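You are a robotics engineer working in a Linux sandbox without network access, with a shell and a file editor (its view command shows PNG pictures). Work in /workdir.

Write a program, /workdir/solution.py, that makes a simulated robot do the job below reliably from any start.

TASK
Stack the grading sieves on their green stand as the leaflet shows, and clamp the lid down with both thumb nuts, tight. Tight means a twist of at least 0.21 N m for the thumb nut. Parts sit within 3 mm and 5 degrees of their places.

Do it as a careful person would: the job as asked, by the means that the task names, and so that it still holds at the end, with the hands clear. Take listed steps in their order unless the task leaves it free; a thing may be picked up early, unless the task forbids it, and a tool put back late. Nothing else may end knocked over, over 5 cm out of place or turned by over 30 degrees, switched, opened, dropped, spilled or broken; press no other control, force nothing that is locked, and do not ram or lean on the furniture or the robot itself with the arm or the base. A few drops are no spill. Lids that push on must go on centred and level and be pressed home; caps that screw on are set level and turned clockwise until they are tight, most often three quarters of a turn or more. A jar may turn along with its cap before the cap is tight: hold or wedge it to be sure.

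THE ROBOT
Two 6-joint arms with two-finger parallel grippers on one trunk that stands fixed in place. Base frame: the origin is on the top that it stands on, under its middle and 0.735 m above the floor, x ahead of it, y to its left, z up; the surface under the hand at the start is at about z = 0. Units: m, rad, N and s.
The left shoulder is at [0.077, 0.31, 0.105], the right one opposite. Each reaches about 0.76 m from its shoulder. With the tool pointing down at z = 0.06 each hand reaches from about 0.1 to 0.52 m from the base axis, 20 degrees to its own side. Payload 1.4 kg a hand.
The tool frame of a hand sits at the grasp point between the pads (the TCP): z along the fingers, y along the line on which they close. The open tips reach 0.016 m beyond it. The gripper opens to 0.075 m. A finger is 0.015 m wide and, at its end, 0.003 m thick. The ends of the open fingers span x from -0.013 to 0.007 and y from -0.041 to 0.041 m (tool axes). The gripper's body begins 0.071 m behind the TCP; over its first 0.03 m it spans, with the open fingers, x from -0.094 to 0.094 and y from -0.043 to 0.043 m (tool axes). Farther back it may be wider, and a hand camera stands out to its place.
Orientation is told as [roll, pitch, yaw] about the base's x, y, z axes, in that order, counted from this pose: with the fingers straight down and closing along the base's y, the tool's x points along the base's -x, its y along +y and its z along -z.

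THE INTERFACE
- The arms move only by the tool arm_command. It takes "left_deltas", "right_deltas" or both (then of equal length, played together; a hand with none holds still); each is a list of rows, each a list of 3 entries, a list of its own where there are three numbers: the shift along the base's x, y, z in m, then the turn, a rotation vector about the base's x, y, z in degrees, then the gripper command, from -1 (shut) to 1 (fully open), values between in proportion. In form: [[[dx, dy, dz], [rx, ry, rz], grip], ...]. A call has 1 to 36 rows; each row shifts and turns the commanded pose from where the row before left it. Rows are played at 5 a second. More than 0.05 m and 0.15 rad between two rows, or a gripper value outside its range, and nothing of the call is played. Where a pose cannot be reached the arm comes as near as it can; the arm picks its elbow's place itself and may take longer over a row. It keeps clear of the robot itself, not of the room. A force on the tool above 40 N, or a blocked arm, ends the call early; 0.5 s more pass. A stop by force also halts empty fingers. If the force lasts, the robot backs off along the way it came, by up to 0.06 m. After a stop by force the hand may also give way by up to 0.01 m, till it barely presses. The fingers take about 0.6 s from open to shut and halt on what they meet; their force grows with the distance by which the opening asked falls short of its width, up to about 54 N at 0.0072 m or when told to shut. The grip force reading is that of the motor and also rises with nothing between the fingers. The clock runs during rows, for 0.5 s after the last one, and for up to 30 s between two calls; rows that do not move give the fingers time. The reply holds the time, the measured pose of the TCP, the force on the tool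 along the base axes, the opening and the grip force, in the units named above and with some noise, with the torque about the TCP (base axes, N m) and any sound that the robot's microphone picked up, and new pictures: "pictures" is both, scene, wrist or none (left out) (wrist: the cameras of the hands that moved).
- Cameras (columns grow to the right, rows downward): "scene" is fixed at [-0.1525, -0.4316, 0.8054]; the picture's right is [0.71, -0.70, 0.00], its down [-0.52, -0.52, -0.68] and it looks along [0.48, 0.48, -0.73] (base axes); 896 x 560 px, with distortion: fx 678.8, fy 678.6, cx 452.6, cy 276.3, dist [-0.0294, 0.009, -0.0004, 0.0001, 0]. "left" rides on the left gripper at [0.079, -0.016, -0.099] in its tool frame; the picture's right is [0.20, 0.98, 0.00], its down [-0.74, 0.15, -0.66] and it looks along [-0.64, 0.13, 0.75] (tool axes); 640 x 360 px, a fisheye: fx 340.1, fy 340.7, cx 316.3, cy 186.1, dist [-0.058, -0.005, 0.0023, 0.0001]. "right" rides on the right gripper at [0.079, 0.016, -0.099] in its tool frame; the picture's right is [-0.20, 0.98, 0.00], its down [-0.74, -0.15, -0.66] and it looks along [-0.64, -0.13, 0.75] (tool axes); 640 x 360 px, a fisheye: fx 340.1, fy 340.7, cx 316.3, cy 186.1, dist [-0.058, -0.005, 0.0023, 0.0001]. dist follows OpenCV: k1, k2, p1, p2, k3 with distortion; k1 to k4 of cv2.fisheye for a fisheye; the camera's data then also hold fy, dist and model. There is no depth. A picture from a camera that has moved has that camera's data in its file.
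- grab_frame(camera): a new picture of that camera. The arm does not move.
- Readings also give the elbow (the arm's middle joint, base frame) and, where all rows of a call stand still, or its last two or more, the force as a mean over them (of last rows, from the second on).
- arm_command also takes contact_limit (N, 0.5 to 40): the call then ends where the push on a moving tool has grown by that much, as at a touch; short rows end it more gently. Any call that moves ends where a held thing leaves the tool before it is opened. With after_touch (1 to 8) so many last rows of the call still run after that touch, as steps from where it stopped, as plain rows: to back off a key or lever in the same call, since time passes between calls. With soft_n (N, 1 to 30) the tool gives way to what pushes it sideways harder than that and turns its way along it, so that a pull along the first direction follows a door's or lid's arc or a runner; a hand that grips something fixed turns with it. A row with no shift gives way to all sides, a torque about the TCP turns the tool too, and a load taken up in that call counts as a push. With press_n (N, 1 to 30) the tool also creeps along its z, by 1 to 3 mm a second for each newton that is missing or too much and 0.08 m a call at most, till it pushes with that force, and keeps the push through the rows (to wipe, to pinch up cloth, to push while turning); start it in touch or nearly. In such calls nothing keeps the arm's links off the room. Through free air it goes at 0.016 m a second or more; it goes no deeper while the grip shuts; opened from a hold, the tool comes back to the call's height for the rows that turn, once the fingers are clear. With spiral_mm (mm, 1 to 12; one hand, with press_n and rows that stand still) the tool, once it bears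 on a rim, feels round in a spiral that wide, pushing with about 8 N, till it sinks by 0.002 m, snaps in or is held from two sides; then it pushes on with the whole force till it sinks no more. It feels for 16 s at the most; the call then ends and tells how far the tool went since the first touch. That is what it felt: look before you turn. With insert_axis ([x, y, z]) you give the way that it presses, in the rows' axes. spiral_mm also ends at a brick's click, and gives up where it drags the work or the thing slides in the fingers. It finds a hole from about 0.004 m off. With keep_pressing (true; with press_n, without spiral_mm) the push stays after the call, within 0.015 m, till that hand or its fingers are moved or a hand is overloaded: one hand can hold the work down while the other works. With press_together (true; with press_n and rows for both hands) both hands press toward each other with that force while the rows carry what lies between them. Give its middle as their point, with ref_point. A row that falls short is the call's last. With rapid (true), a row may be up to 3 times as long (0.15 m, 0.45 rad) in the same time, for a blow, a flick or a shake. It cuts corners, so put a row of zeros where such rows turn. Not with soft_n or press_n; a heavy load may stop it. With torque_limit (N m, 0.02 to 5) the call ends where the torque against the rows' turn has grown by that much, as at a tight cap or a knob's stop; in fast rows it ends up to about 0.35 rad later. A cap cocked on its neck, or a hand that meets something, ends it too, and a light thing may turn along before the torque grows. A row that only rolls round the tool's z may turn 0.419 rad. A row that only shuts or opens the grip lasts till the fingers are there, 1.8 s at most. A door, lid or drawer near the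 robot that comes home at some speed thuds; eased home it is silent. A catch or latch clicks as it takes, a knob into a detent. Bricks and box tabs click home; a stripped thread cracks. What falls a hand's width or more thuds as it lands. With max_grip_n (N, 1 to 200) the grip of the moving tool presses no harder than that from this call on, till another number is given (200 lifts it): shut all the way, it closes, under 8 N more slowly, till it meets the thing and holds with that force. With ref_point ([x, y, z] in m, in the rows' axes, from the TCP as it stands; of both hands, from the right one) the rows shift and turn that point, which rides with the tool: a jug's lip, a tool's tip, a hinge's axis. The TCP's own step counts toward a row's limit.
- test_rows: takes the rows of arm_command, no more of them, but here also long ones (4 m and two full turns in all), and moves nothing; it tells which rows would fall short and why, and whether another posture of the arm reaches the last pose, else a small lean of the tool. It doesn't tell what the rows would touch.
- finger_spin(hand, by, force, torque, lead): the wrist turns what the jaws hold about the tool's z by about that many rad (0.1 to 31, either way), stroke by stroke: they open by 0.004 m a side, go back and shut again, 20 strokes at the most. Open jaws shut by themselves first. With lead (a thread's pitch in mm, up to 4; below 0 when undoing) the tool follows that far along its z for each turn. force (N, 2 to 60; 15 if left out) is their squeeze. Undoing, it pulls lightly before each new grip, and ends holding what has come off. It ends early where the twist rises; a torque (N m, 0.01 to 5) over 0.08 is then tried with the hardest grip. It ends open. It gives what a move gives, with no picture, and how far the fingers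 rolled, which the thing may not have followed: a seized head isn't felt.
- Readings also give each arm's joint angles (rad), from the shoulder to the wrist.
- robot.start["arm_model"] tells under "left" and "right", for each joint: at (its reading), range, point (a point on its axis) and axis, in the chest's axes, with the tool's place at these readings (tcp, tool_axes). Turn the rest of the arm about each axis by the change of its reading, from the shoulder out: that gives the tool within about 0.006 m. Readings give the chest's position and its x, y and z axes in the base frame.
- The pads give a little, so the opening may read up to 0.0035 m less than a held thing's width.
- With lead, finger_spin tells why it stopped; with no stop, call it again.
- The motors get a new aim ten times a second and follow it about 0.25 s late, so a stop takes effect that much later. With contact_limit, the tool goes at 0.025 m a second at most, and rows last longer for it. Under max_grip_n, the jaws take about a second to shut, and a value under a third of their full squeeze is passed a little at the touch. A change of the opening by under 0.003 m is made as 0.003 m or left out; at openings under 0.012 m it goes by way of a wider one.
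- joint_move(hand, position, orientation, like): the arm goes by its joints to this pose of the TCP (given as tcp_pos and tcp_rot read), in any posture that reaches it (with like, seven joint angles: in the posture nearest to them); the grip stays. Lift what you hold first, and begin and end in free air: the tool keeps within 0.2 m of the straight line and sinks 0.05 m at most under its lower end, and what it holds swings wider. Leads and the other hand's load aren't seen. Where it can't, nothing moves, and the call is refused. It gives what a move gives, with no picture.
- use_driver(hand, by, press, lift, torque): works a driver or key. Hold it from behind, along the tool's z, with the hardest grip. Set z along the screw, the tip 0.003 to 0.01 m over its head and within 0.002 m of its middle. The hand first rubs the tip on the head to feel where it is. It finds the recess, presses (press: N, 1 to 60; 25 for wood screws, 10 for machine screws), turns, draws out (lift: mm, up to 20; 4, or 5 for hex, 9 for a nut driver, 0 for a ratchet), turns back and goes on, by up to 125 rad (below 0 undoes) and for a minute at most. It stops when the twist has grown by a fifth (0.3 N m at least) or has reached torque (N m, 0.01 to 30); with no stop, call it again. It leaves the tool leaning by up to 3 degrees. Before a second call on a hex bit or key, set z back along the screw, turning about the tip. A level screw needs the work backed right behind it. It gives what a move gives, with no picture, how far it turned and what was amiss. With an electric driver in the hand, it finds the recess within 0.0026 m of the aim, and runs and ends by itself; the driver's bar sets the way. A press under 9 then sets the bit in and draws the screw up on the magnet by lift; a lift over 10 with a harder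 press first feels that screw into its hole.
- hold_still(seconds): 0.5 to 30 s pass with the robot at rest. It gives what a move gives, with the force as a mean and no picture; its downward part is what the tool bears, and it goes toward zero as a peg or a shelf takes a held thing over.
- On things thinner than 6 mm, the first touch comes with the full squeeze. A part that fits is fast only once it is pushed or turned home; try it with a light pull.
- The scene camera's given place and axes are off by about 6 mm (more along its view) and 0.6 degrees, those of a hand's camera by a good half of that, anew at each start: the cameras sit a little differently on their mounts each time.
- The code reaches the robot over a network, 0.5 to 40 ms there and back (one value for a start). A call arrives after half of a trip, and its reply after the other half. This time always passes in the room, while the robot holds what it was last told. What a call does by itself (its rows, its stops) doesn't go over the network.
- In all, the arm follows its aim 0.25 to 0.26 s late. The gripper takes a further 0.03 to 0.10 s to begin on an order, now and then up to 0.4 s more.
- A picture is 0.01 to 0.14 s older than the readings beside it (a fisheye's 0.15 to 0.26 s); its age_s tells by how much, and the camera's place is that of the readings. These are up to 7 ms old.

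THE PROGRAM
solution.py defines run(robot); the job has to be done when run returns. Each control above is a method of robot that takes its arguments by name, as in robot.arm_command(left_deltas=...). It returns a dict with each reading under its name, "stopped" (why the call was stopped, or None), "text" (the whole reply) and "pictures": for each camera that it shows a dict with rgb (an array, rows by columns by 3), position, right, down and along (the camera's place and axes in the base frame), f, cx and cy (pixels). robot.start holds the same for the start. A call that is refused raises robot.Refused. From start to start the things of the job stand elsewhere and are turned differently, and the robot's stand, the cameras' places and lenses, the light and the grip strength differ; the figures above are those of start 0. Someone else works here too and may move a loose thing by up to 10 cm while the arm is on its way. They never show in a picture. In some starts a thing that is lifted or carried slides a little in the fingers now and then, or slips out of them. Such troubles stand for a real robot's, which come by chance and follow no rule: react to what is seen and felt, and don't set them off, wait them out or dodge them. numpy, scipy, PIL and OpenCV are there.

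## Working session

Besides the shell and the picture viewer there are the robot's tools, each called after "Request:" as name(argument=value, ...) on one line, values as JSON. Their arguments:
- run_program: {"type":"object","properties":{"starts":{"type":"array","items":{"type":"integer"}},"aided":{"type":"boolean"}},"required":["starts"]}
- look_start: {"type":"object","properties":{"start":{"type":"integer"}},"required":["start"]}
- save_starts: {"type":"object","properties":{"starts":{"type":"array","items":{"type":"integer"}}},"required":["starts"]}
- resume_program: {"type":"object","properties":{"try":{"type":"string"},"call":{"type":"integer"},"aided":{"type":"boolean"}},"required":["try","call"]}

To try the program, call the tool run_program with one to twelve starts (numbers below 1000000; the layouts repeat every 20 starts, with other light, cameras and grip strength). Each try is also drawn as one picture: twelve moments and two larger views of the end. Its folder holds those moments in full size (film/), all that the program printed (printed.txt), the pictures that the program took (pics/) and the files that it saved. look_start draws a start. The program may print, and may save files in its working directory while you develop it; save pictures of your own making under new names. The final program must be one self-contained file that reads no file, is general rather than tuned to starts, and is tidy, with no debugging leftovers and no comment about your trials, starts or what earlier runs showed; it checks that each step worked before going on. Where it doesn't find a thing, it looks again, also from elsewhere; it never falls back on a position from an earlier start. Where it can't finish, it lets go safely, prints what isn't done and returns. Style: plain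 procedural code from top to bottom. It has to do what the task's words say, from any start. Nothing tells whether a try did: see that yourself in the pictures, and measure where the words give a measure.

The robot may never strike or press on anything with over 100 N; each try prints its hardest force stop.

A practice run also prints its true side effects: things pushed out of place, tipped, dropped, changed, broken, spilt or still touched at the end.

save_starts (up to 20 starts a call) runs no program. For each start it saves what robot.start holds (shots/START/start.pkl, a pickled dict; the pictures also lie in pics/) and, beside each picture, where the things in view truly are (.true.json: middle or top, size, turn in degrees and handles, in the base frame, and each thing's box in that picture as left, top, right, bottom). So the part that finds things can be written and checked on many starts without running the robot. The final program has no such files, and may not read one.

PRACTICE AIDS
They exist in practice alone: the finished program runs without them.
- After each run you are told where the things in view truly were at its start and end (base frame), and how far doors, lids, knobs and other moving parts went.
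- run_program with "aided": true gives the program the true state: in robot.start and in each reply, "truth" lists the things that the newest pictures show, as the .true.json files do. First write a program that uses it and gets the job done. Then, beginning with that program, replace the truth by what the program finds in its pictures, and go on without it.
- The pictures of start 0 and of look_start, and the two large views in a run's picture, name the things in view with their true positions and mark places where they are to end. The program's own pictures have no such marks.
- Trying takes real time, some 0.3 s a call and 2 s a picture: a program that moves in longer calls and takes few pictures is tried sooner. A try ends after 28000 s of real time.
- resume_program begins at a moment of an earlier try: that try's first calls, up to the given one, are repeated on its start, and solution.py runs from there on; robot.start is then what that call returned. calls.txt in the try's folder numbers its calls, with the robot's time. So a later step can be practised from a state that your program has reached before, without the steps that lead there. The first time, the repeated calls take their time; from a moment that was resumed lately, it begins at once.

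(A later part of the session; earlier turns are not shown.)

Request:
run_program(starts=[574,575,576,577,578,579,580,581], aided=true)

```text
start 574: the program ran to its end; ended at 1633 s after 944 calls; force stops 0; side effects: none; picture: runs/052_start574/film.png
truly, at the start (base frame, m): catch pan middle [0.281, -0.074, 0.03], turned -90.0 degrees; fine sieve middle [0.366, 0.436, 0.03], turned -30.0 degrees; medium sieve middle [0.266, -0.246, 0.03], turned -107.0 degrees; coarse sieve middle [0.281, 0.266, 0.03], turned -90.0 degrees; clamp lid middle [0.441, -0.109, 0.03], turned -78.0 degrees; thumb nut middle [0.366, 0.333, 0.018], turned 51.0 degrees; thumb nut middle [0.497, 0.266, 0.018], turned 80.0 degrees; sieve stand middle [0.391, 0.096, 0.101], turned -90.0 degrees; sieve work board middle [0.351, 0.096, 0.005], turned -90.0 degrees; sieve leaflet middle [0.616, -0.024, 0.133], turned -90.0 degrees
truly, at the end (base frame, m): catch pan middle [0.391, 0.095, 0.048], turned -72.0 degrees; fine sieve middle [0.39, 0.095, 0.082], turned -99.0 degrees; medium sieve middle [0.39, 0.094, 0.116], turned -23.0 degrees; coarse sieve middle [0.39, 0.094, 0.15], turned -140.0 degrees; clamp lid middle [0.39, 0.095, 0.183], turned -90.0 degrees; thumb nut middle [0.391, 0.026, 0.196], turned -60.0 degrees; thumb nut middle [0.338, 0.032, 0.036], turned 139.0 degrees
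c180 ! drop coarse [-1.  4.  0.] 34
c180 Trying again: the coarse was let fall.
c242 ! drop lid [-34.   0.   0.] 28
c242 Trying again: the lid was let fall.
c299 ! drop first nut [-50.   6.   0.] 30
c299 Trying again: the first nut was let fall.
c311 Trying again: the first nut is not where it was.
c335 Trying again: the first nut is not where it was.
c365 Trying again: the first nut is not where it was.
c415 Trying again: the first nut is nowhere to be seen.
c489 Trying again: the second nut is not where it was.
c538 Trying again: the second nut is nowhere to be seen.
c584 Trying again: the second nut is nowhere to be seen.
c598 Trying again: the second nut is not where it was.
c640 Trying again: the second nut is nowhere to be seen.
c666 Trying again: the second nut is not where it was.
c680 Trying again: the second nut is not where it was.
c715 Stopped because the second nut is nowhere to be seen. Not done: clamp the lid with both nuts.
c715 ! calls 715 looks 209 real 1478 s

start 575: the program ran to its end; ended at 1276 s after 757 calls; force stops 0; side effects: none; picture: runs/052_start575/film.png
truly, at the start (base frame, m): catch pan middle [0.231, -0.024, 0.03], turned -90.0 degrees; fine sieve middle [0.396, 0.502, 0.03], turned 169.0 degrees; medium sieve middle [0.236, -0.2, 0.03], turned 171.0 degrees; coarse sieve middle [0.233, 0.332, 0.03], turned 120.0 degrees; clamp lid middle [0.391, -0.059, 0.03], turned -78.0 degrees; thumb nut middle [0.247, 0.438, 0.018], turned 172.0 degrees; thumb nut middle [0.376, 0.301, 0.018], turned -90.0 degrees; sieve leaflet middle [0.574, 0.021, 0.133], turned -91.0 degrees; sieve work board middle [0.301, 0.146, 0.005], turned -90.0 degrees; sieve stand middle [0.341, 0.146, 0.101], turned -90.0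 degrees
truly, at the end (base frame, m): catch pan middle [0.342, 0.146, 0.048], turned -100.0 degrees; fine sieve middle [0.342, 0.146, 0.082], turned 97.0 degrees; medium sieve middle [0.341, 0.146, 0.116], turned -131.0 degrees; coarse sieve middle [0.34, 0.146, 0.15], turned -22.0 degrees; clamp lid middle [0.34, 0.146, 0.183], turned -90.0 degrees; thumb nut middle [0.303, 0.078, 0.036], turned 113.0 degrees; thumb nut middle [0.341, 0.076, 0.196], turned -179.0 degrees; sieve work board middle [0.301, 0.146, 0.005], turned -90.0 degrees; sieve stand middle [0.341, 0.146, 0.101], turned -90.0 degrees
c26 ! drop pan [-46.   0.   0.] 25
c26 Trying again: the pan was let fall.
c158 ! drop coarse [-15.  -1.   0.] 28
c158 Trying again: the coarse was let fall.
c219 ! drop lid [ 0. -0.  0.] 26
c219 Trying again: the lid was let fall.
c275 ! drop first nut [-38.  -0.   0.] 30
c275 Trying again: the first nut was let fall.
c327 Trying again: the first nut is nowhere to be seen.
c366 Trying again: the second nut is not where it was.
c408 Trying again: the second nut is nowhere to be seen.
c450 Trying again: the second nut is nowhere to be seen.
c494 Trying again: the second nut is nowhere to be seen.
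c532 Trying again: the second nut is nowhere to be seen.
c576 Stopped because the second nut is nowhere to be seen. Not done: clamp the lid with both nuts.
c576 ! calls 576 looks 167 real 1195 s

start 576: the program ran to its end; ended at 1374 s after 611 calls; force stops 0; side effects: none; picture: runs/052_start576/film.png
truly, at the start (base frame, m): catch pan middle [0.281, -0.024, 0.03], turned -90.0 degrees; fine sieve middle [0.424, 0.472, 0.03], turned 78.0 degrees; medium sieve middle [0.346, -0.164, 0.03], turned -90.0 degrees; coarse sieve middle [0.281, 0.316, 0.03], turned -90.0 degrees; clamp lid middle [0.441, -0.059, 0.03], turned -78.0 degrees; thumb nut middle [0.292, 0.471, 0.018], turned -86.0 degrees; thumb nut middle [0.57, 0.314, 0.009], turned 75.0 degrees; sieve work board middle [0.351, 0.146, 0.005], turned -90.0 degrees; sieve stand middle [0.391, 0.146, 0.101], turned -90.0 degrees; sieve leaflet middle [0.624, 0.026, 0.133], turned -90.0 degrees
truly, at the end (base frame, m): catch pan middle [0.392, 0.145, 0.048], turned -70.0 degrees; fine sieve middle [0.392, 0.146, 0.082], turned -62.0 degrees; medium sieve middle [0.392, 0.147, 0.116], turned -61.0 degrees; coarse sieve middle [0.391, 0.146, 0.15], turned -152.0 degrees; clamp lid middle [0.39, 0.146, 0.183], turned -90.0 degrees; thumb nut middle [0.073, 0.158, 0.009], turned -89.0 degrees; thumb nut middle [0.57, 0.314, 0.009], turned 75.0 degrees; sieve work board middle [0.351, 0.146, 0.005], turned -90.0 degrees; sieve stand middle [0.391, 0.146, 0.101], turned -90.0 degrees
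c98 Trying again: the medium is not where it was.
c234 ! drop first nut [-69.  30.   0.] 30
c234 Trying again: the first nut was let fall.
c237 Trying again: no hand can take the first nut as it lies.
c253 Trying again: the left arm did not get there (stopped in row 6 (left hand): the held thing left the tool; the commanded pose is now the measured one).
c263 Trying again: no hand can take the first nut as it lies.
c273 Trying again: no hand can take the first nut as it lies.
c284 Trying again: no hand can take the first nut as it lies.
c299 Trying again: no hand can take the first nut as it lies.
c313 Trying again: the right arm did not get there (out of reach).
c317 Trying again: no hand can take the first nut as it lies.
c328 Trying again: no hand can take the first nut as it lies.
c340 Trying again: no hand can take the first nut as it lies.
c349 Trying again: no hand can take the first nut as it lies.
c359 Trying again: no hand can take the first nut as it lies.
c375 Trying again: the right arm did not get there (out of reach).
c379 Trying again: no hand can take the first nut as it lies.
c393 Trying again: the right arm did not get there (out of reach).
c397 Trying again: no hand can take the first nut as it lies.
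c418 Trying again: the right arm did not get there (out of reach).
c422 Trying again: no hand can take the first nut as it lies.
c431 Trying again: no hand can take the first nut as it lies.
c445 Trying again: the right arm did not get there (out of reach).
c454 Trying again: the right arm did not get there (out of reach).
c458 Trying again: no hand can take the first nut as it lies.
c474 Trying again: the right arm did not get there (out of reach).
c479 Stopped because no hand can take the first nut as it lies. Not done: clamp the lid with both nuts.
c479 ! calls 479 looks 109 real 1337 s

start 577: the program ran to its end; ended at 1484 s after 853 calls; force stops 0; side effects: sieve nut1 on the floor; picture: runs/052_start577/film.png
truly, at the start (base frame, m): catch pan middle [0.231, -0.124, 0.03], turned -90.0 degrees; fine sieve middle [0.358, 0.394, 0.03], turned -84.0 degrees; medium sieve middle [0.296, -0.264, 0.03], turned -90.0 degrees; coarse sieve middle [0.264, 0.227, 0.03], turned -122.0 degrees; clamp lid middle [0.391, -0.159, 0.03], turned -78.0 degrees; thumb nut middle [0.461, 0.245, 0.01], turned 48.0 degrees; thumb nut middle [0.441, 0.152, 0.018], turned 93.0 degrees; sieve stand middle [0.341, 0.046, 0.101], turned -90.0 degrees; sieve leaflet middle [0.572, -0.084, 0.133], turned -91.0 degrees; sieve work board middle [0.301, 0.046, 0.005], turned -90.0 degrees
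truly, at the end (base frame, m): catch pan middle [0.342, 0.045, 0.048], turned -100.0 degrees; fine sieve middle [0.342, 0.046, 0.082], turned -148.0 degrees; medium sieve middle [0.342, 0.046, 0.116], turned 10.0 degrees; coarse sieve middle [0.342, 0.046, 0.15], turned -104.0 degrees; clamp lid middle [0.341, 0.045, 0.183], turned -90.0 degrees; thumb nut middle [0.341, -0.024, 0.196], turned -60.0 degrees
c33 ! drop pan [-45.  -0.   0.] 30
c33 Trying again: the pan was let fall.
c97 ! drop fine [-25.  -3.   0.] 15
c97 Trying again: the fine was let fall.
c158 ! drop medium [-42.  -1.   0.] 12
c158 Trying again: the medium was let fall.
c303 ! drop first nut [-25.  19.   0.] 30
c303 Trying again: the first nut was let fall.
c351 Trying again: the first nut is nowhere to be seen.
c449 Trying again: the second nut is nowhere to be seen.
c498 Trying again: the second nut is nowhere to be seen.
c553 Trying again: the second nut is nowhere to be seen.
c605 Trying again: the second nut is nowhere to be seen.
c660 Stopped because the second nut is nowhere to be seen. Not done: clamp the lid with both nuts.
c660 ! calls 660 looks 178 real 1355 s

start 578: the program ran to its end; ended at 722 s after 534 calls; force stops 0; side effects: sieve nut1 was dropped, not set down; sieve nut0 was dropped, not set down; picture: runs/052_start578/film.png
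truly, at the start (base frame, m): catch pan middle [0.231, -0.124, 0.03], turned -90.0 degrees; fine sieve middle [0.256, 0.404, 0.03], turned -165.0 degrees; medium sieve middle [0.219, -0.269, 0.03], turned -165.0 degrees; coarse sieve middle [0.231, 0.216, 0.03], turned -90.0 degrees; clamp lid middle [0.391, -0.159, 0.03], turned -78.0 degrees; thumb nut middle [0.406, 0.378, 0.018], turned 24.0 degrees; thumb nut middle [0.461, 0.218, 0.01], turned 117.0 degrees; sieve stand middle [0.341, 0.046, 0.101], turned -90.0 degrees; sieve leaflet middle [0.566, -0.074, 0.133], turned -90.0 degrees; sieve work board middle [0.301, 0.046, 0.005], turned -90.0 degrees
truly, at the end (base frame, m): catch pan middle [0.341, 0.046, 0.048], turned -89.0 degrees; fine sieve middle [0.341, 0.047, 0.082], turned 11.0 degrees; medium sieve middle [0.342, 0.046, 0.116], turned -76.0 degrees; coarse sieve middle [0.341, 0.046, 0.15], turned -175.0 degrees; clamp lid middle [0.341, 0.045, 0.183], turned -90.0 degrees; thumb nut middle [0.341, -0.024, 0.196], turned 19.0 degrees; thumb nut middle [0.302, 0.129, 0.036], turned 120.0 degrees
c12 Trying again: the pan is not where it was.
c102 ! drop medium [-28.  -2.   0.] 23
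c102 Trying again: the medium was let fall.
c239 ! drop first nut [-66.  -2.   0.] 30
c239 Trying again: the first nut was let fall.
c246 Trying again: no hand can take the first nut as it lies.
c250 Trying again: no hand can take the first nut as it lies.
c357 ! drop second nut [-42.  14.   0.] 30
c357 Trying again: the second nut was let fall.
c359 Trying again: the second nut is not where it was.
c361 Trying again: the second nut is not where it was.
c363 Trying again: the second nut is not where it was.
c365 Trying again: the second nut is not where it was.
c367 Trying again: the second nut is not where it was.
c369 Trying again: the second nut is not where it was.
c371 Trying again: the second nut is not where it was.
c373 Trying again: the second nut is not where it was.
c375 Trying again: the second nut is not where it was.
c377 Trying again: the second nut is not where it was.
c379 Trying again: the second nut is not where it was.
c381 Trying again: the second nut is not where it was.
c383 Trying again: the second nut is not where it was.
c385 Trying again: the second nut is not where it was.
c387 Trying again: the second nut is not where it was.
c389 Trying again: the second nut is not where it was.
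c391 Trying again: the second nut is not where it was.
c393 Trying again: the second nut is not where it was.
c395 Trying again: the second nut is not where it was.
c398 Trying again: the second nut is not where it was.
c401 Stopped because the second nut is not where it was. Not done: clamp the lid with both nuts.
c401 ! calls 401 looks 104 real 855 s

start 579: the program ran to its end; ended at 1528 s after 815 calls; force stops 0; side effects: none; picture: runs/052_start579/film.png
truly, at the start (base frame, m): catch pan middle [0.281, -0.074, 0.03], turned -90.0 degrees; fine sieve middle [0.295, 0.422, 0.03], turned -92.0 degrees; medium sieve middle [0.272, -0.252, 0.03], turned 20.0 degrees; coarse sieve middle [0.326, 0.287, 0.03], turned -128.0 degrees; clamp lid middle [0.441, -0.109, 0.03], turned -78.0 degrees; thumb nut middle [0.476, 0.38, 0.018], turned 126.0 degrees; thumb nut middle [0.458, 0.238, 0.018], turned -76.0 degrees; sieve leaflet middle [0.623, -0.015, 0.133], turned -92.0 degrees; sieve work board middle [0.351, 0.096, 0.005], turned -90.0 degrees; sieve stand middle [0.391, 0.096, 0.101], turned -90.0 degrees
truly, at the end (base frame, m): catch pan middle [0.392, 0.096, 0.048], turned -76.0 degrees; fine sieve middle [0.393, 0.096, 0.082], turned -171.0 degrees; medium sieve middle [0.392, 0.096, 0.116], turned 103.0 degrees; coarse sieve middle [0.392, 0.096, 0.15], turned -120.0 degrees; clamp lid middle [0.391, 0.096, 0.183], turned -90.0 degrees; thumb nut middle [0.476, 0.38, 0.018], turned 126.0 degrees; thumb nut middle [0.329, 0.031, 0.036], turned -80.0 degrees
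c24 ! drop pan [-27.   0.   0.] 30
c24 Trying again: the pan was let fall.
c200 ! drop lid [-3. -5.  0.] 26
c200 Trying again: the lid was let fall.
c260 ! drop first nut [-57.   4.   0.] 30
c260 Trying again: the first nut was let fall.
c273 Trying again: the first nut is not where it was.
c287 Trying again: the first nut is not where it was.
c301 Trying again: the first nut is not where it was.
c314 Trying again: the first nut is not where it was.
c327 Trying again: the first nut is not where it was.
c339 Trying again: the first nut is not where it was.
c353 Trying again: the first nut is not where it was.
c365 Trying again: the first nut is not where it was.
c378 Trying again: the first nut is not where it was.
c390 Trying again: the first nut is not where it was.
c402 Trying again: the first nut is not where it was.
c415 Trying again: the first nut is not where it was.
c442 Trying again: the first nut is not where it was.
c462 Trying again: the first nut is not where it was.
c476 Trying again: the first nut is not where it was.
c494 Trying again: the first nut is not where it was.
c509 Trying again: the first nut is not where it was.
c522 Trying again: the first nut is not where it was.
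c537 Trying again: the first nut is not where it was.
c550 Trying again: the first nut is not where it was.
c562 Trying again: the first nut is not where it was.
c573 Trying again: the first nut is not where it was.
c586 Trying again: the first nut is not where it was.
c599 Stopped because the first nut is not where it was. Not done: clamp the lid with both nuts.
c599 ! calls 599 looks 186 real 1422 s

start 580: the program ran to its end; ended at 1420 s after 840 calls; force stops 0; side effects: none; picture: runs/052_start580/film.png
truly, at the start (base frame, m): catch pan middle [0.281, -0.074, 0.03], turned -90.0 degrees; fine sieve middle [0.303, 0.426, 0.03], turned 32.0 degrees; medium sieve middle [0.337, -0.286, 0.03], turned 20.0 degrees; coarse sieve middle [0.281, 0.266, 0.03], turned -90.0 degrees; clamp lid middle [0.441, -0.109, 0.03], turned -78.0 degrees; thumb nut middle [0.488, 0.386, 0.018], turned 18.0 degrees; thumb nut middle [0.389, 0.248, 0.018], turned -149.0 degrees; sieve work board middle [0.351, 0.096, 0.005], turned -90.0 degrees; sieve stand middle [0.391, 0.096, 0.101], turned -90.0 degrees; sieve leaflet middle [0.626, 0.029, 0.133], turned -89.0 degrees
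truly, at the end (base frame, m): catch pan middle [0.392, 0.096, 0.048], turned -66.0 degrees; fine sieve middle [0.393, 0.096, 0.082], turned -70.0 degrees; medium sieve middle [0.392, 0.096, 0.116], turned 41.0 degrees; coarse sieve middle [0.391, 0.096, 0.15], turned -169.0 degrees; clamp lid middle [0.391, 0.096, 0.183], turned -90.0 degrees; thumb nut middle [0.391, 0.026, 0.196], turned -22.0 degrees; thumb nut middle [0.353, 0.023, 0.036], turned -142.0 degrees
c32 ! drop pan [ 0. -2.  0.] 33
c32 Trying again: the pan was let fall.
c166 ! drop coarse [ 0. -1.  0.] 25
c166 Trying again: the coarse was let fall.
c219 Trying again: the left arm did not get there (stopped in row 7 (left hand): the held thing left the tool; the commanded pose is now the measured one).
c279 ! drop first nut [-37.  -6.   0.] 30
c279 Trying again: the first nut was let fall.
c325 Trying again: the first nut is nowhere to be seen.
c389 Trying again: the second nut is not where it was.
c415 Trying again: the second nut is not where it was.
c459 Trying again: the second nut is nowhere to be seen.
c498 Trying again: the second nut is nowhere to be seen.
c545 Trying again: the second nut is nowhere to be seen.
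c589 Trying again: the second nut is nowhere to be seen.
c635 Stopped because the second nut is nowhere to be seen. Not done: clamp the lid with both nuts.
c635 ! calls 635 looks 188 real 1356 s

start 581: the program ran to its end; ended at 1603 s after 849 calls; force stops 0; side effects: none; picture: runs/052_start581/film.png
truly, at the start (base frame, m): catch pan middle [0.231, -0.024, 0.03], turned -90.0 degrees; fine sieve middle [0.251, 0.475, 0.03], turned 134.0 degrees; medium sieve middle [0.219, -0.218, 0.03], turned 130.0 degrees; coarse sieve middle [0.231, 0.316, 0.03], turned -90.0 degrees; clamp lid middle [0.391, -0.059, 0.03], turned -78.0 degrees; thumb nut middle [0.236, 0.17, 0.018], turned -46.0 degrees; thumb nut middle [0.459, 0.309, 0.014], turned 84.0 degrees; sieve stand middle [0.341, 0.146, 0.101], turned -90.0 degrees; sieve work board middle [0.301, 0.146, 0.005], turned -90.0 degrees; sieve leaflet middle [0.571, 0.015, 0.133], turned -90.0 degrees
truly, at the end (base frame, m): catch pan middle [0.342, 0.146, 0.048], turned -3.0 degrees; fine sieve middle [0.342, 0.146, 0.082], turned -100.0 degrees; medium sieve middle [0.341, 0.146, 0.116], turned 113.0 degrees; coarse sieve middle [0.34, 0.146, 0.15], turned -97.0 degrees; clamp lid middle [0.34, 0.146, 0.183], turned -90.0 degrees; thumb nut middle [0.287, 0.092, 0.036], turned -54.0 degrees; thumb nut middle [0.341, 0.076, 0.196], turned -122.0 degrees; sieve work board middle [0.301, 0.146, 0.005], turned -90.0 degrees; sieve stand middle [0.341, 0.146, 0.101], turned -90.0 degrees
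c6 Trying again: the pan is not where it was.
c25 Trying again: the left arm did not get there (stopped in row 10 (left hand): the held thing left the tool; the commanded pose is now the measured one).
c43 ! drop pan [-42.  -0.   0.] 12
c43 Trying again: the pan was let fall.
c116 ! drop fine [-42.  -3.   0.] 17
c116 Trying again: the fine was let fall.
c296 ! drop first nut [-54.  16.   0.] 30
c296 Trying again: the first nut was let fall.
c307 Trying again: the first nut is not where it was.
c316 Trying again: the first nut is not where it was.
c330 Trying again: the first nut is not where it was.
c375 Trying again: the first nut is nowhere to be seen.
c454 Trying again: the second nut is not where it was.
c467 Trying again: the second nut is not where it was.
c480 Trying again: the second nut is not where it was.
c491 Trying again: the second nut is not where it was.
c544 Trying again: the second nut is nowhere to be seen.
c555 Trying again: the second nut is not where it was.
c565 Trying again: the second nut is not where it was.
c577 Trying again: the second nut is not where it was.
c590 Trying again: the second nut is not where it was.
c601 Trying again: the second nut is not where it was.
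c615 Trying again: the second nut is not where it was.
c625 Trying again: the second nut is not where it was.
c637 Trying again: the second nut is not where it was.
c650 Stopped because the second nut is not where it was. Not done: clamp the lid with both nuts.
c650 ! calls 650 looks 172 real 1481 s
```

```bash
cd /workdir && for s in 574 578 579 581; do echo == $s; sed -n '/! drop .*nut/,$p' runs/052_start$s/trace.txt | grep -vE '^>> (look_at|recover|run_down|start_nut)' | sed -E 's/ d \[.*\] sd \[[^]]*\]//' | cut -c1-170 | head -34; done
```

```text
== 574
! drop first nut [-50.   6.   0.] 30
   TRUE thumb nut [0.366, 0.333, 0.018] yaw 51.0 tilt 0 [0.009, 0.027]
   TRUE thumb nut [0.338, 0.032, 0.036] yaw 139.0 tilt 0 [0.027, 0.045]
Trying again: the first nut was let fall.
>> find c301 t492.9 first nut
   look66 c303 l ok board:101/0.99 plate:93/0.92 seat:20/0.80 rods:79/0.84 tips:9/0.89 pan:36/0.75 fine:57/0.47 medium:47/0.79 coarse:25/0.76 lid:38/0.74
   look67 c305 l ok board:117/1.00 plate:88/0.85 seat:18/0.72 rods:54/0.85 pan:22/0.73 fine:35/0.89 medium:33/0.94 coarse:31/0.94 lid:8/0.50
   look68 c308 r ok board:96/0.97 plate:81/0.83 seat:20/0.70 rods:26/0.88 pan:36/0.92 fine:56/0.52 medium:45/0.80 coarse:28/0.96 lid:12/1.00
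   nut 91 0.59 24 [131.  653.3  14.7]<yaw -146 tilt 91>
>> study_nut c308 t512.1 first nut
   look69 c311 l LOST 
Trying again: the first nut is not where it was.
>> find c311 t523.1 first nut
   look70 c313 l ok board:27/1.00
   look71 c315 l ok board:58/1.00
   look72 c317 l LOST 
   look73 c319 l ok board:91/0.90 plate:90/0.87 seat:20/0.70 rods:64/0.89 tips:16/0.69 pan:36/0.81 fine:60/0.77 medium:59/0.93 coarse:49/0.96 lid:116/0.84
   look74 c321 l ok board:41/1.00
   look75 c323 l ok board:64/0.97 plate:26/0.50 seat:6/0.33 rods:40/0.95 tips:16/0.69 pan:13/0.69 fine:37/0.27 medium:38/0.76 coarse:24/0.75 lid:79/0.81
   look76 c325 l ok board:23/1.00
   look77 c327 l ok board:117/1.00 plate:87/0.86 seat:15/0.73 rods:51/0.78 pan:23/0.78 fine:36/0.86 medium:34/0.94 coarse:33/0.88 lid:8/0.75
   look78 c330 r ok board:57/1.00 plate:84/0.77 seat:20/0.40 rods:40/0.75 tips:28/0.64 pan:36/0.89 fine:60/0.62 medium:58/0.90 coarse:54/0.96 lid:147/0.73
   look79 c332 r ok board:97/0.97 plate:81/0.86 seat:20/0.75 rods:24/0.83 pan:36/0.89 fine:54/0.48 medium:46/0.74 coarse:25/1.00 lid:14/0.93
   nut 90 0.58 24 [123.8 651.6  14.4]<yaw -145 tilt 90>
>> study_nut c332 t578.6 first nut
   look80 c335 l LOST 
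Trying again: the first nut is not where it was.
>> find c335 t589.7 first nut
   look81 c337 l LOST 
   look82 c340 l ok board:56/1.00
   look83 c342 l LOST board:8/1.00
   look84 c347 r ok board:79/0.97 plate:31/0.87 seat:5/0.60 rods:40/0.88 tips:18/0.78 pan:13/0.69 fine:33/0.30 medium:31/0.81 coarse:30/0.73 lid:60/0.92
   look85 c351 l ok board:42/1.00
   look86 c353 l ok board:60/0.97 plate:84/0.76 seat:20/0.60 rods:40/0.85 tips:29/0.55 pan:36/0.78 fine:60/0.45 medium:60/0.77 coarse:55/0.67 lid:138/0.79
== 578
! drop first nut [-66.  -2.   0.] 30
   TRUE thumb nut [0.238, -0.025, 0.018] yaw -173.0 tilt 180 [0.009, 0.027]
Trying again: the first nut was let fall.
>> find c240 t406.2 first nut
   look55 c243 r ok board:107/0.98 plate:81/0.94 seat:20/0.55 rods:40/0.90 tips:15/0.73 pan:36/0.92 fine:60/0.85 medium:60/0.92 coarse:58/0.97 lid:95/0.89
   nut 173 0.69 82 [227.2 -10.6  26.4]<yaw 180 tilt 173>
>> study_nut c243 t418.8 first nut
   look56 c246 r ok board:94/0.95 plate:78/0.99 seat:15/0.73 rods:2/0.50 pan:25/1.00 fine:42/0.98 medium:23/1.00
   nut 175 0.76 83 [226.8 -12.3  27.2]<yaw 180 tilt 175>
   plan first nut {rating: -1.30, hand: left, grip: [-0.4 -1.1 18.3]<yaw 70 tilt 146>, axes: <yaw -9 tilt 146>, rod: -1, last: -99.04}
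   relay first nut {rating: -1}
Trying again: no hand can take the first nut as it lies.
>> find c246 t423.9 first nut
   look57 c248 r ok board:80/0.97 plate:79/0.99 seat:14/0.64 pan:23/0.96 fine:35/0.91 medium:35/0.91 coarse:31/0.97 lid:15/0.80
   nut 5 0.66 71 [223.6 -17.1   8.8]<yaw -0 tilt 5>
>> study_nut c248 t429.4 first nut
   look58 c250 r ok board:85/0.88 plate:84/0.93 seat:17/0.59 rods:8/0.75 pan:27/0.93 fine:30/1.00 medium:30/1.00
   nut 175 0.78 85 [227.2 -12.1  27.2]<yaw 180 tilt 175>
   plan first nut {rating: -1.30, hand: left, grip: [-0.4 -1.1 18.3]<yaw 70 tilt 146>, axes: <yaw -9 tilt 146>, rod: -1, last: -99.04}
   relay first nut {rating: -1}
Trying again: no hand can take the first nut as it lies.
>> find c250 t433.4 first nut
   look59 c252 r ok board:110/0.98 plate:75/0.97 seat:20/0.60 rods:5/1.00 pan:36/0.83 fine:52/0.96 medium:48/0.96 coarse:44/1.00 lid:17/0.59
   nut 170 0.73 73 [227.5 -10.7  26.6]<yaw 180 tilt 170>
>> study_nut c252 t439.7 first nut
   look60 c254 r ok board:99/0.99 plate:67/0.93 seat:20/0.75 rods:33/0.91 pan:36/0.69 fine:60/0.95 medium:55/0.96
   nut 176 0.72 84 [226.2 -12.5  27.4]<yaw 180 tilt 176>
   plan first nut {rating: -1.30, hand: left, grip: [-0.4 -1.1 18.3]<yaw 70 tilt 146>, axes: <yaw -9 tilt 146>, rod: -1, last: -94.04}
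   relay first nut {rating: 0.79, hand: left, grip: [-2.5  0.7  2.2]<yaw 165 tilt 50>, pose: [280.3 290.5  24.9]<yaw -137 tilt 95>}
>> pick c254 t444.0 first nut
   look61 c258 l ok board:75/0.97 plate:87/0.89 seat:20/0.90 rods:36/1.00 pan:36/0.92 fine:39/0.92 medium:31/0.97 coarse:20/0.85 first nut:61/0.95 | first nut [226.7 -11.
   look62 c260 l ok board:85/0.98 plate:75/0.88 seat:17/0.88 rods:18/0.94 pan:29/0.86 fine:31/0.87 medium:19/0.89 first nut:90/0.93 | first nut [226.5 -11.9  27. ] tilt 1
   look63 c266 l ok board:81/0.95 plate:81/0.91 seat:20/0.95 rods:24/1.00 pan:29/0.79 fine:40/0.88 medium:27/0.96 coarse:17/0.88 first nut:63/0.71 | first nut [226.2 -10.
>> put_down c266 t474.9 left
== 579
! drop first nut [-57.   4.   0.] 30
   TRUE thumb nut [0.476, 0.38, 0.018] yaw 126.0 tilt 0 [0.009, 0.027]
   TRUE thumb nut [0.329, 0.031, 0.036] yaw -80.0 tilt 0 [0.027, 0.045]
Trying again: the first nut was let fall.
>> find c261 t425.8 first nut
   look58 c263 l ok board:101/0.97 plate:92/0.79 seat:20/0.95 rods:80/0.96 tips:26/0.92 pan:36/0.86 fine:57/0.70 medium:49/0.88 coarse:37/0.73 lid:88/0.88
   look59 c265 l ok board:151/0.99 plate:72/0.79 seat:20/0.85 rods:40/0.88 pan:35/0.97 fine:49/0.94 medium:47/0.94 coarse:42/0.93 lid:20/1.00
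   look60 c268 r ok board:142/0.99 plate:50/0.96 seat:12/0.42 rods:40/0.93 tips:2/0.50 pan:22/0.86 fine:36/0.94 medium:35/0.80 coarse:28/0.82
   look61 c271 r ok board:95/0.97 plate:71/0.96 seat:20/0.85 rods:30/0.77 pan:36/0.78 fine:56/0.80 medium:46/0.85 coarse:31/0.87 lid:11/1.00
   nut 4 0.80 74 [335.9  41.2  26. ]<yaw -0 tilt 4>
>> study_nut c271 t448.7 first nut
   look62 c273 r ok board:103/0.95 plate:82/0.84 seat:18/0.67 rods:36/1.00 pan:26/0.85 fine:43/0.86 medium:43/0.98 coarse:22/1.00
Trying again: the first nut is not where it was.
>> find c273 t457.7 first nut
   look63 c276 l ok board:100/0.99 plate:92/0.83 seat:20/0.85 rods:80/0.94 tips:28/0.96 pan:36/0.83 fine:57/0.82 medium:50/0.88 coarse:33/0.73 lid:101/0.88
   look64 c278 l ok board:112/0.98 plate:89/0.64 seat:20/0.70 rods:70/0.89 tips:2/1.00 pan:36/0.94 fine:45/0.80 medium:25/0.88 coarse:22/0.73 lid:10/0.90
   look65 c282 r ok board:143/0.99 plate:51/0.96 seat:14/0.36 rods:40/0.95 tips:2/1.00 pan:23/0.87 fine:39/0.97 medium:37/0.92 coarse:32/1.00 lid:1/0.00
   look66 c284 r ok board:98/0.97 plate:81/0.94 seat:20/0.80 rods:28/0.82 pan:36/0.78 fine:54/0.76 medium:45/0.82 coarse:29/0.93 lid:11/0.91
   nut 4 0.84 73 [335.9  41.8  25.9]<yaw 0 tilt 4>
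>> study_nut c284 t490.4 first nut
   look67 c287 r ok board:100/0.95 plate:79/0.86 seat:18/0.72 rods:36/0.97 pan:28/0.89 fine:48/0.88 medium:48/0.98 coarse:25/0.96
Trying again: the first nut is not where it was.
>> find c287 t499.3 first nut
   look68 c290 l ok board:101/0.99 plate:92/0.82 seat:20/0.90 rods:80/0.94 tips:26/0.92 pan:36/0.89 fine:56/0.80 medium:49/0.84 coarse:32/0.78 lid:84/0.88
   look69 c293 l ok board:85/0.96 plate:87/0.72 seat:20/0.75 rods:59/0.83 tips:14/0.93 pan:36/0.97 fine:48/0.83 medium:38/0.84 coarse:21/0.48 lid:34/0.82
   look70 c296 r ok board:158/0.99 plate:65/0.95 seat:14/0.71 rods:32/0.88 pan:21/0.90 fine:25/0.84 medium:15/0.87 lid:4/1.00
   look71 c298 r ok board:97/0.98 plate:81/0.95 seat:20/0.90 rods:28/0.79 pan:36/0.78 fine:53/0.77 medium:44/0.82 coarse:27/0.89 lid:10/1.00
   nut 4 0.85 73 [336.4  40.8  26.4]<yaw -0 tilt 4>
>> study_nut c298 t533.4 first nut
   look72 c301 r ok board:102/0.93 plate:82/0.80 seat:16/0.69 rods:36/1.00 pan:25/0.88 fine:42/0.86 medium:43/1.00 coarse:21/1.00
Trying again: the first nut is not where it was.
>> find c301 t542.2 first nut
   look73 c304 l ok board:100/1.00 plate:92/0.83 seat:20/0.80 rods:80/0.96 tips:28/0.96 pan:36/0.89 fine:57/0.75 medium:49/0.86 coarse:34/0.71 lid:101/0.86
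   look74 c306 l ok board:111/0.98 plate:89/0.61 seat:20/0.85 rods:72/0.82 tips:3/1.00 pan:36/0.97 fine:45/0.76 medium:25/0.76 coarse:23/0.74 lid:13/0.85
== 581
! drop first nut [-54.  16.   0.] 30
   TRUE thumb nut [0.287, 0.092, 0.036] yaw -54.0 tilt 0 [0.027, 0.045]
Trying again: the first nut was let fall.
>> find c297 t481.5 first nut
   look61 c300 l ok board:101/0.97 plate:92/0.86 seat:20/0.90 rods:80/0.91 tips:19/0.84 pan:36/0.75 fine:56/0.82 medium:48/0.81 coarse:30/0.93 lid:54/0.85
   look62 c303 r ok board:108/0.98 plate:85/0.98 seat:20/0.75 rods:40/0.90 tips:17/0.47 pan:36/0.97 fine:49/0.84 medium:40/0.80 coarse:17/1.00 lid:47/0.77
   nut 50 0.76 11 [404.  342.5  15.9]<yaw -108 tilt 50>
   look63 c305 r ok board:88/0.95 plate:82/0.91 seat:20/0.85 rods:26/0.92 pan:36/0.83 fine:52/0.92 medium:42/0.86 coarse:23/1.00 lid:17/0.82
   nut 4 0.85 68 [286.2  89.1  26. ]<yaw 0 tilt 4>
>> study_nut c305 t513.8 first nut
   look64 c307 r ok board:78/0.95 plate:85/0.86 seat:16/0.75 rods:34/0.97 pan:25/0.80 fine:42/0.95 medium:42/1.00 coarse:19/1.00
Trying again: the first nut is not where it was.
>> find c307 t523.1 first nut
   look65 c309 r ok board:76/1.00 plate:75/0.75 seat:20/0.45 rods:33/0.82 tips:3/1.00 pan:36/0.78 fine:52/0.83 medium:48/0.88 coarse:45/0.87 lid:41/0.88
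   look66 c312 r ok board:83/0.99 plate:87/0.97 seat:20/0.55 rods:57/0.68 tips:2/1.00 pan:36/0.83 fine:46/0.83 medium:31/0.90 coarse:16/0.62 lid:14/0.86
   look67 c314 r ok board:86/0.95 plate:82/0.82 seat:20/0.80 rods:26/0.81 tips:3/0.33 pan:36/0.86 fine:52/0.92 medium:42/0.86 coarse:23/1.00 lid:16/0.88
   nut 4 0.88 70 [286.4  88.3  26.5]<yaw -0 tilt 4>
>> study_nut c314 t539.3 first nut
   look68 c316 r ok board:79/0.95 plate:85/0.91 seat:16/0.50 rods:36/1.00 pan:26/0.69 fine:42/0.95 medium:41/1.00 coarse:20/1.00
Trying again: the first nut is not where it was.
>> find c316 t549.3 first nut
   look69 c320 l ok board:101/0.97 plate:92/0.87 seat:20/0.90 rods:80/0.94 tips:17/0.94 pan:36/0.81 fine:57/0.86 medium:47/0.81 coarse:28/0.93 lid:53/0.85
   look70 c324 r ok board:109/0.98 plate:84/0.98 seat:20/0.80 rods:40/0.90 tips:12/0.50 pan:36/0.94 fine:47/0.85 medium:36/0.89 coarse:14/1.00 lid:38/0.76
   nut 95 0.85 10 [412.  342.8  24.5]<yaw 145 tilt 95>
   look71 c327 r ok board:85/0.96 plate:81/0.79 seat:20/0.65 rods:25/0.84 tips:1/0.00 pan:36/0.89 fine:52/0.92 medium:41/0.88 coarse:24/1.00 lid:15/0.93
   nut 4 0.86 69 [285.9  89.2  26. ]<yaw -0 tilt 4>
>> study_nut c327 t583.8 first nut
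   look72 c330 l ok board:97/0.96 plate:75/0.89 seat:16/0.81 rods:43/0.67 pan:32/0.75 fine:60/0.88 medium:59/0.93 coarse:12/0.92
Trying again: the first nut is not where it was.
>> find c330 t601.4 first nut
   look73 c332 l ok board:98/0.94 plate:88/0.94 seat:20/0.85 rods:78/0.78 tips:24/0.88 pan:36/0.78 fine:60/0.82 medium:51/0.84 coarse:40/0.82 lid:79/0.91
   look74 c335 r ok board:82/0.98 plate:87/0.98 seat:20/0.70 rods:57/0.75 tips:5/0.40 pan:36/0.92 fine:47/0.85 medium:33/0.88 coarse:19/0.74 lid:21/0.76
   look75 c337 r ok board:93/0.97 plate:75/0.85 seat:20/0.90 rods:23/0.87 pan:36/0.83 fine:54/0.85 medium:44/0.82 coarse:28/0.93 lid:12/1.00
   look76 c339 r ok board:116/1.00 plate:38/0.82 seat:16/0.56 rods:40/0.95 tips:21/0.90 pan:25/0.80 fine:43/0.84 medium:42/0.98 coarse:40/1.00 lid:54/0.85
```

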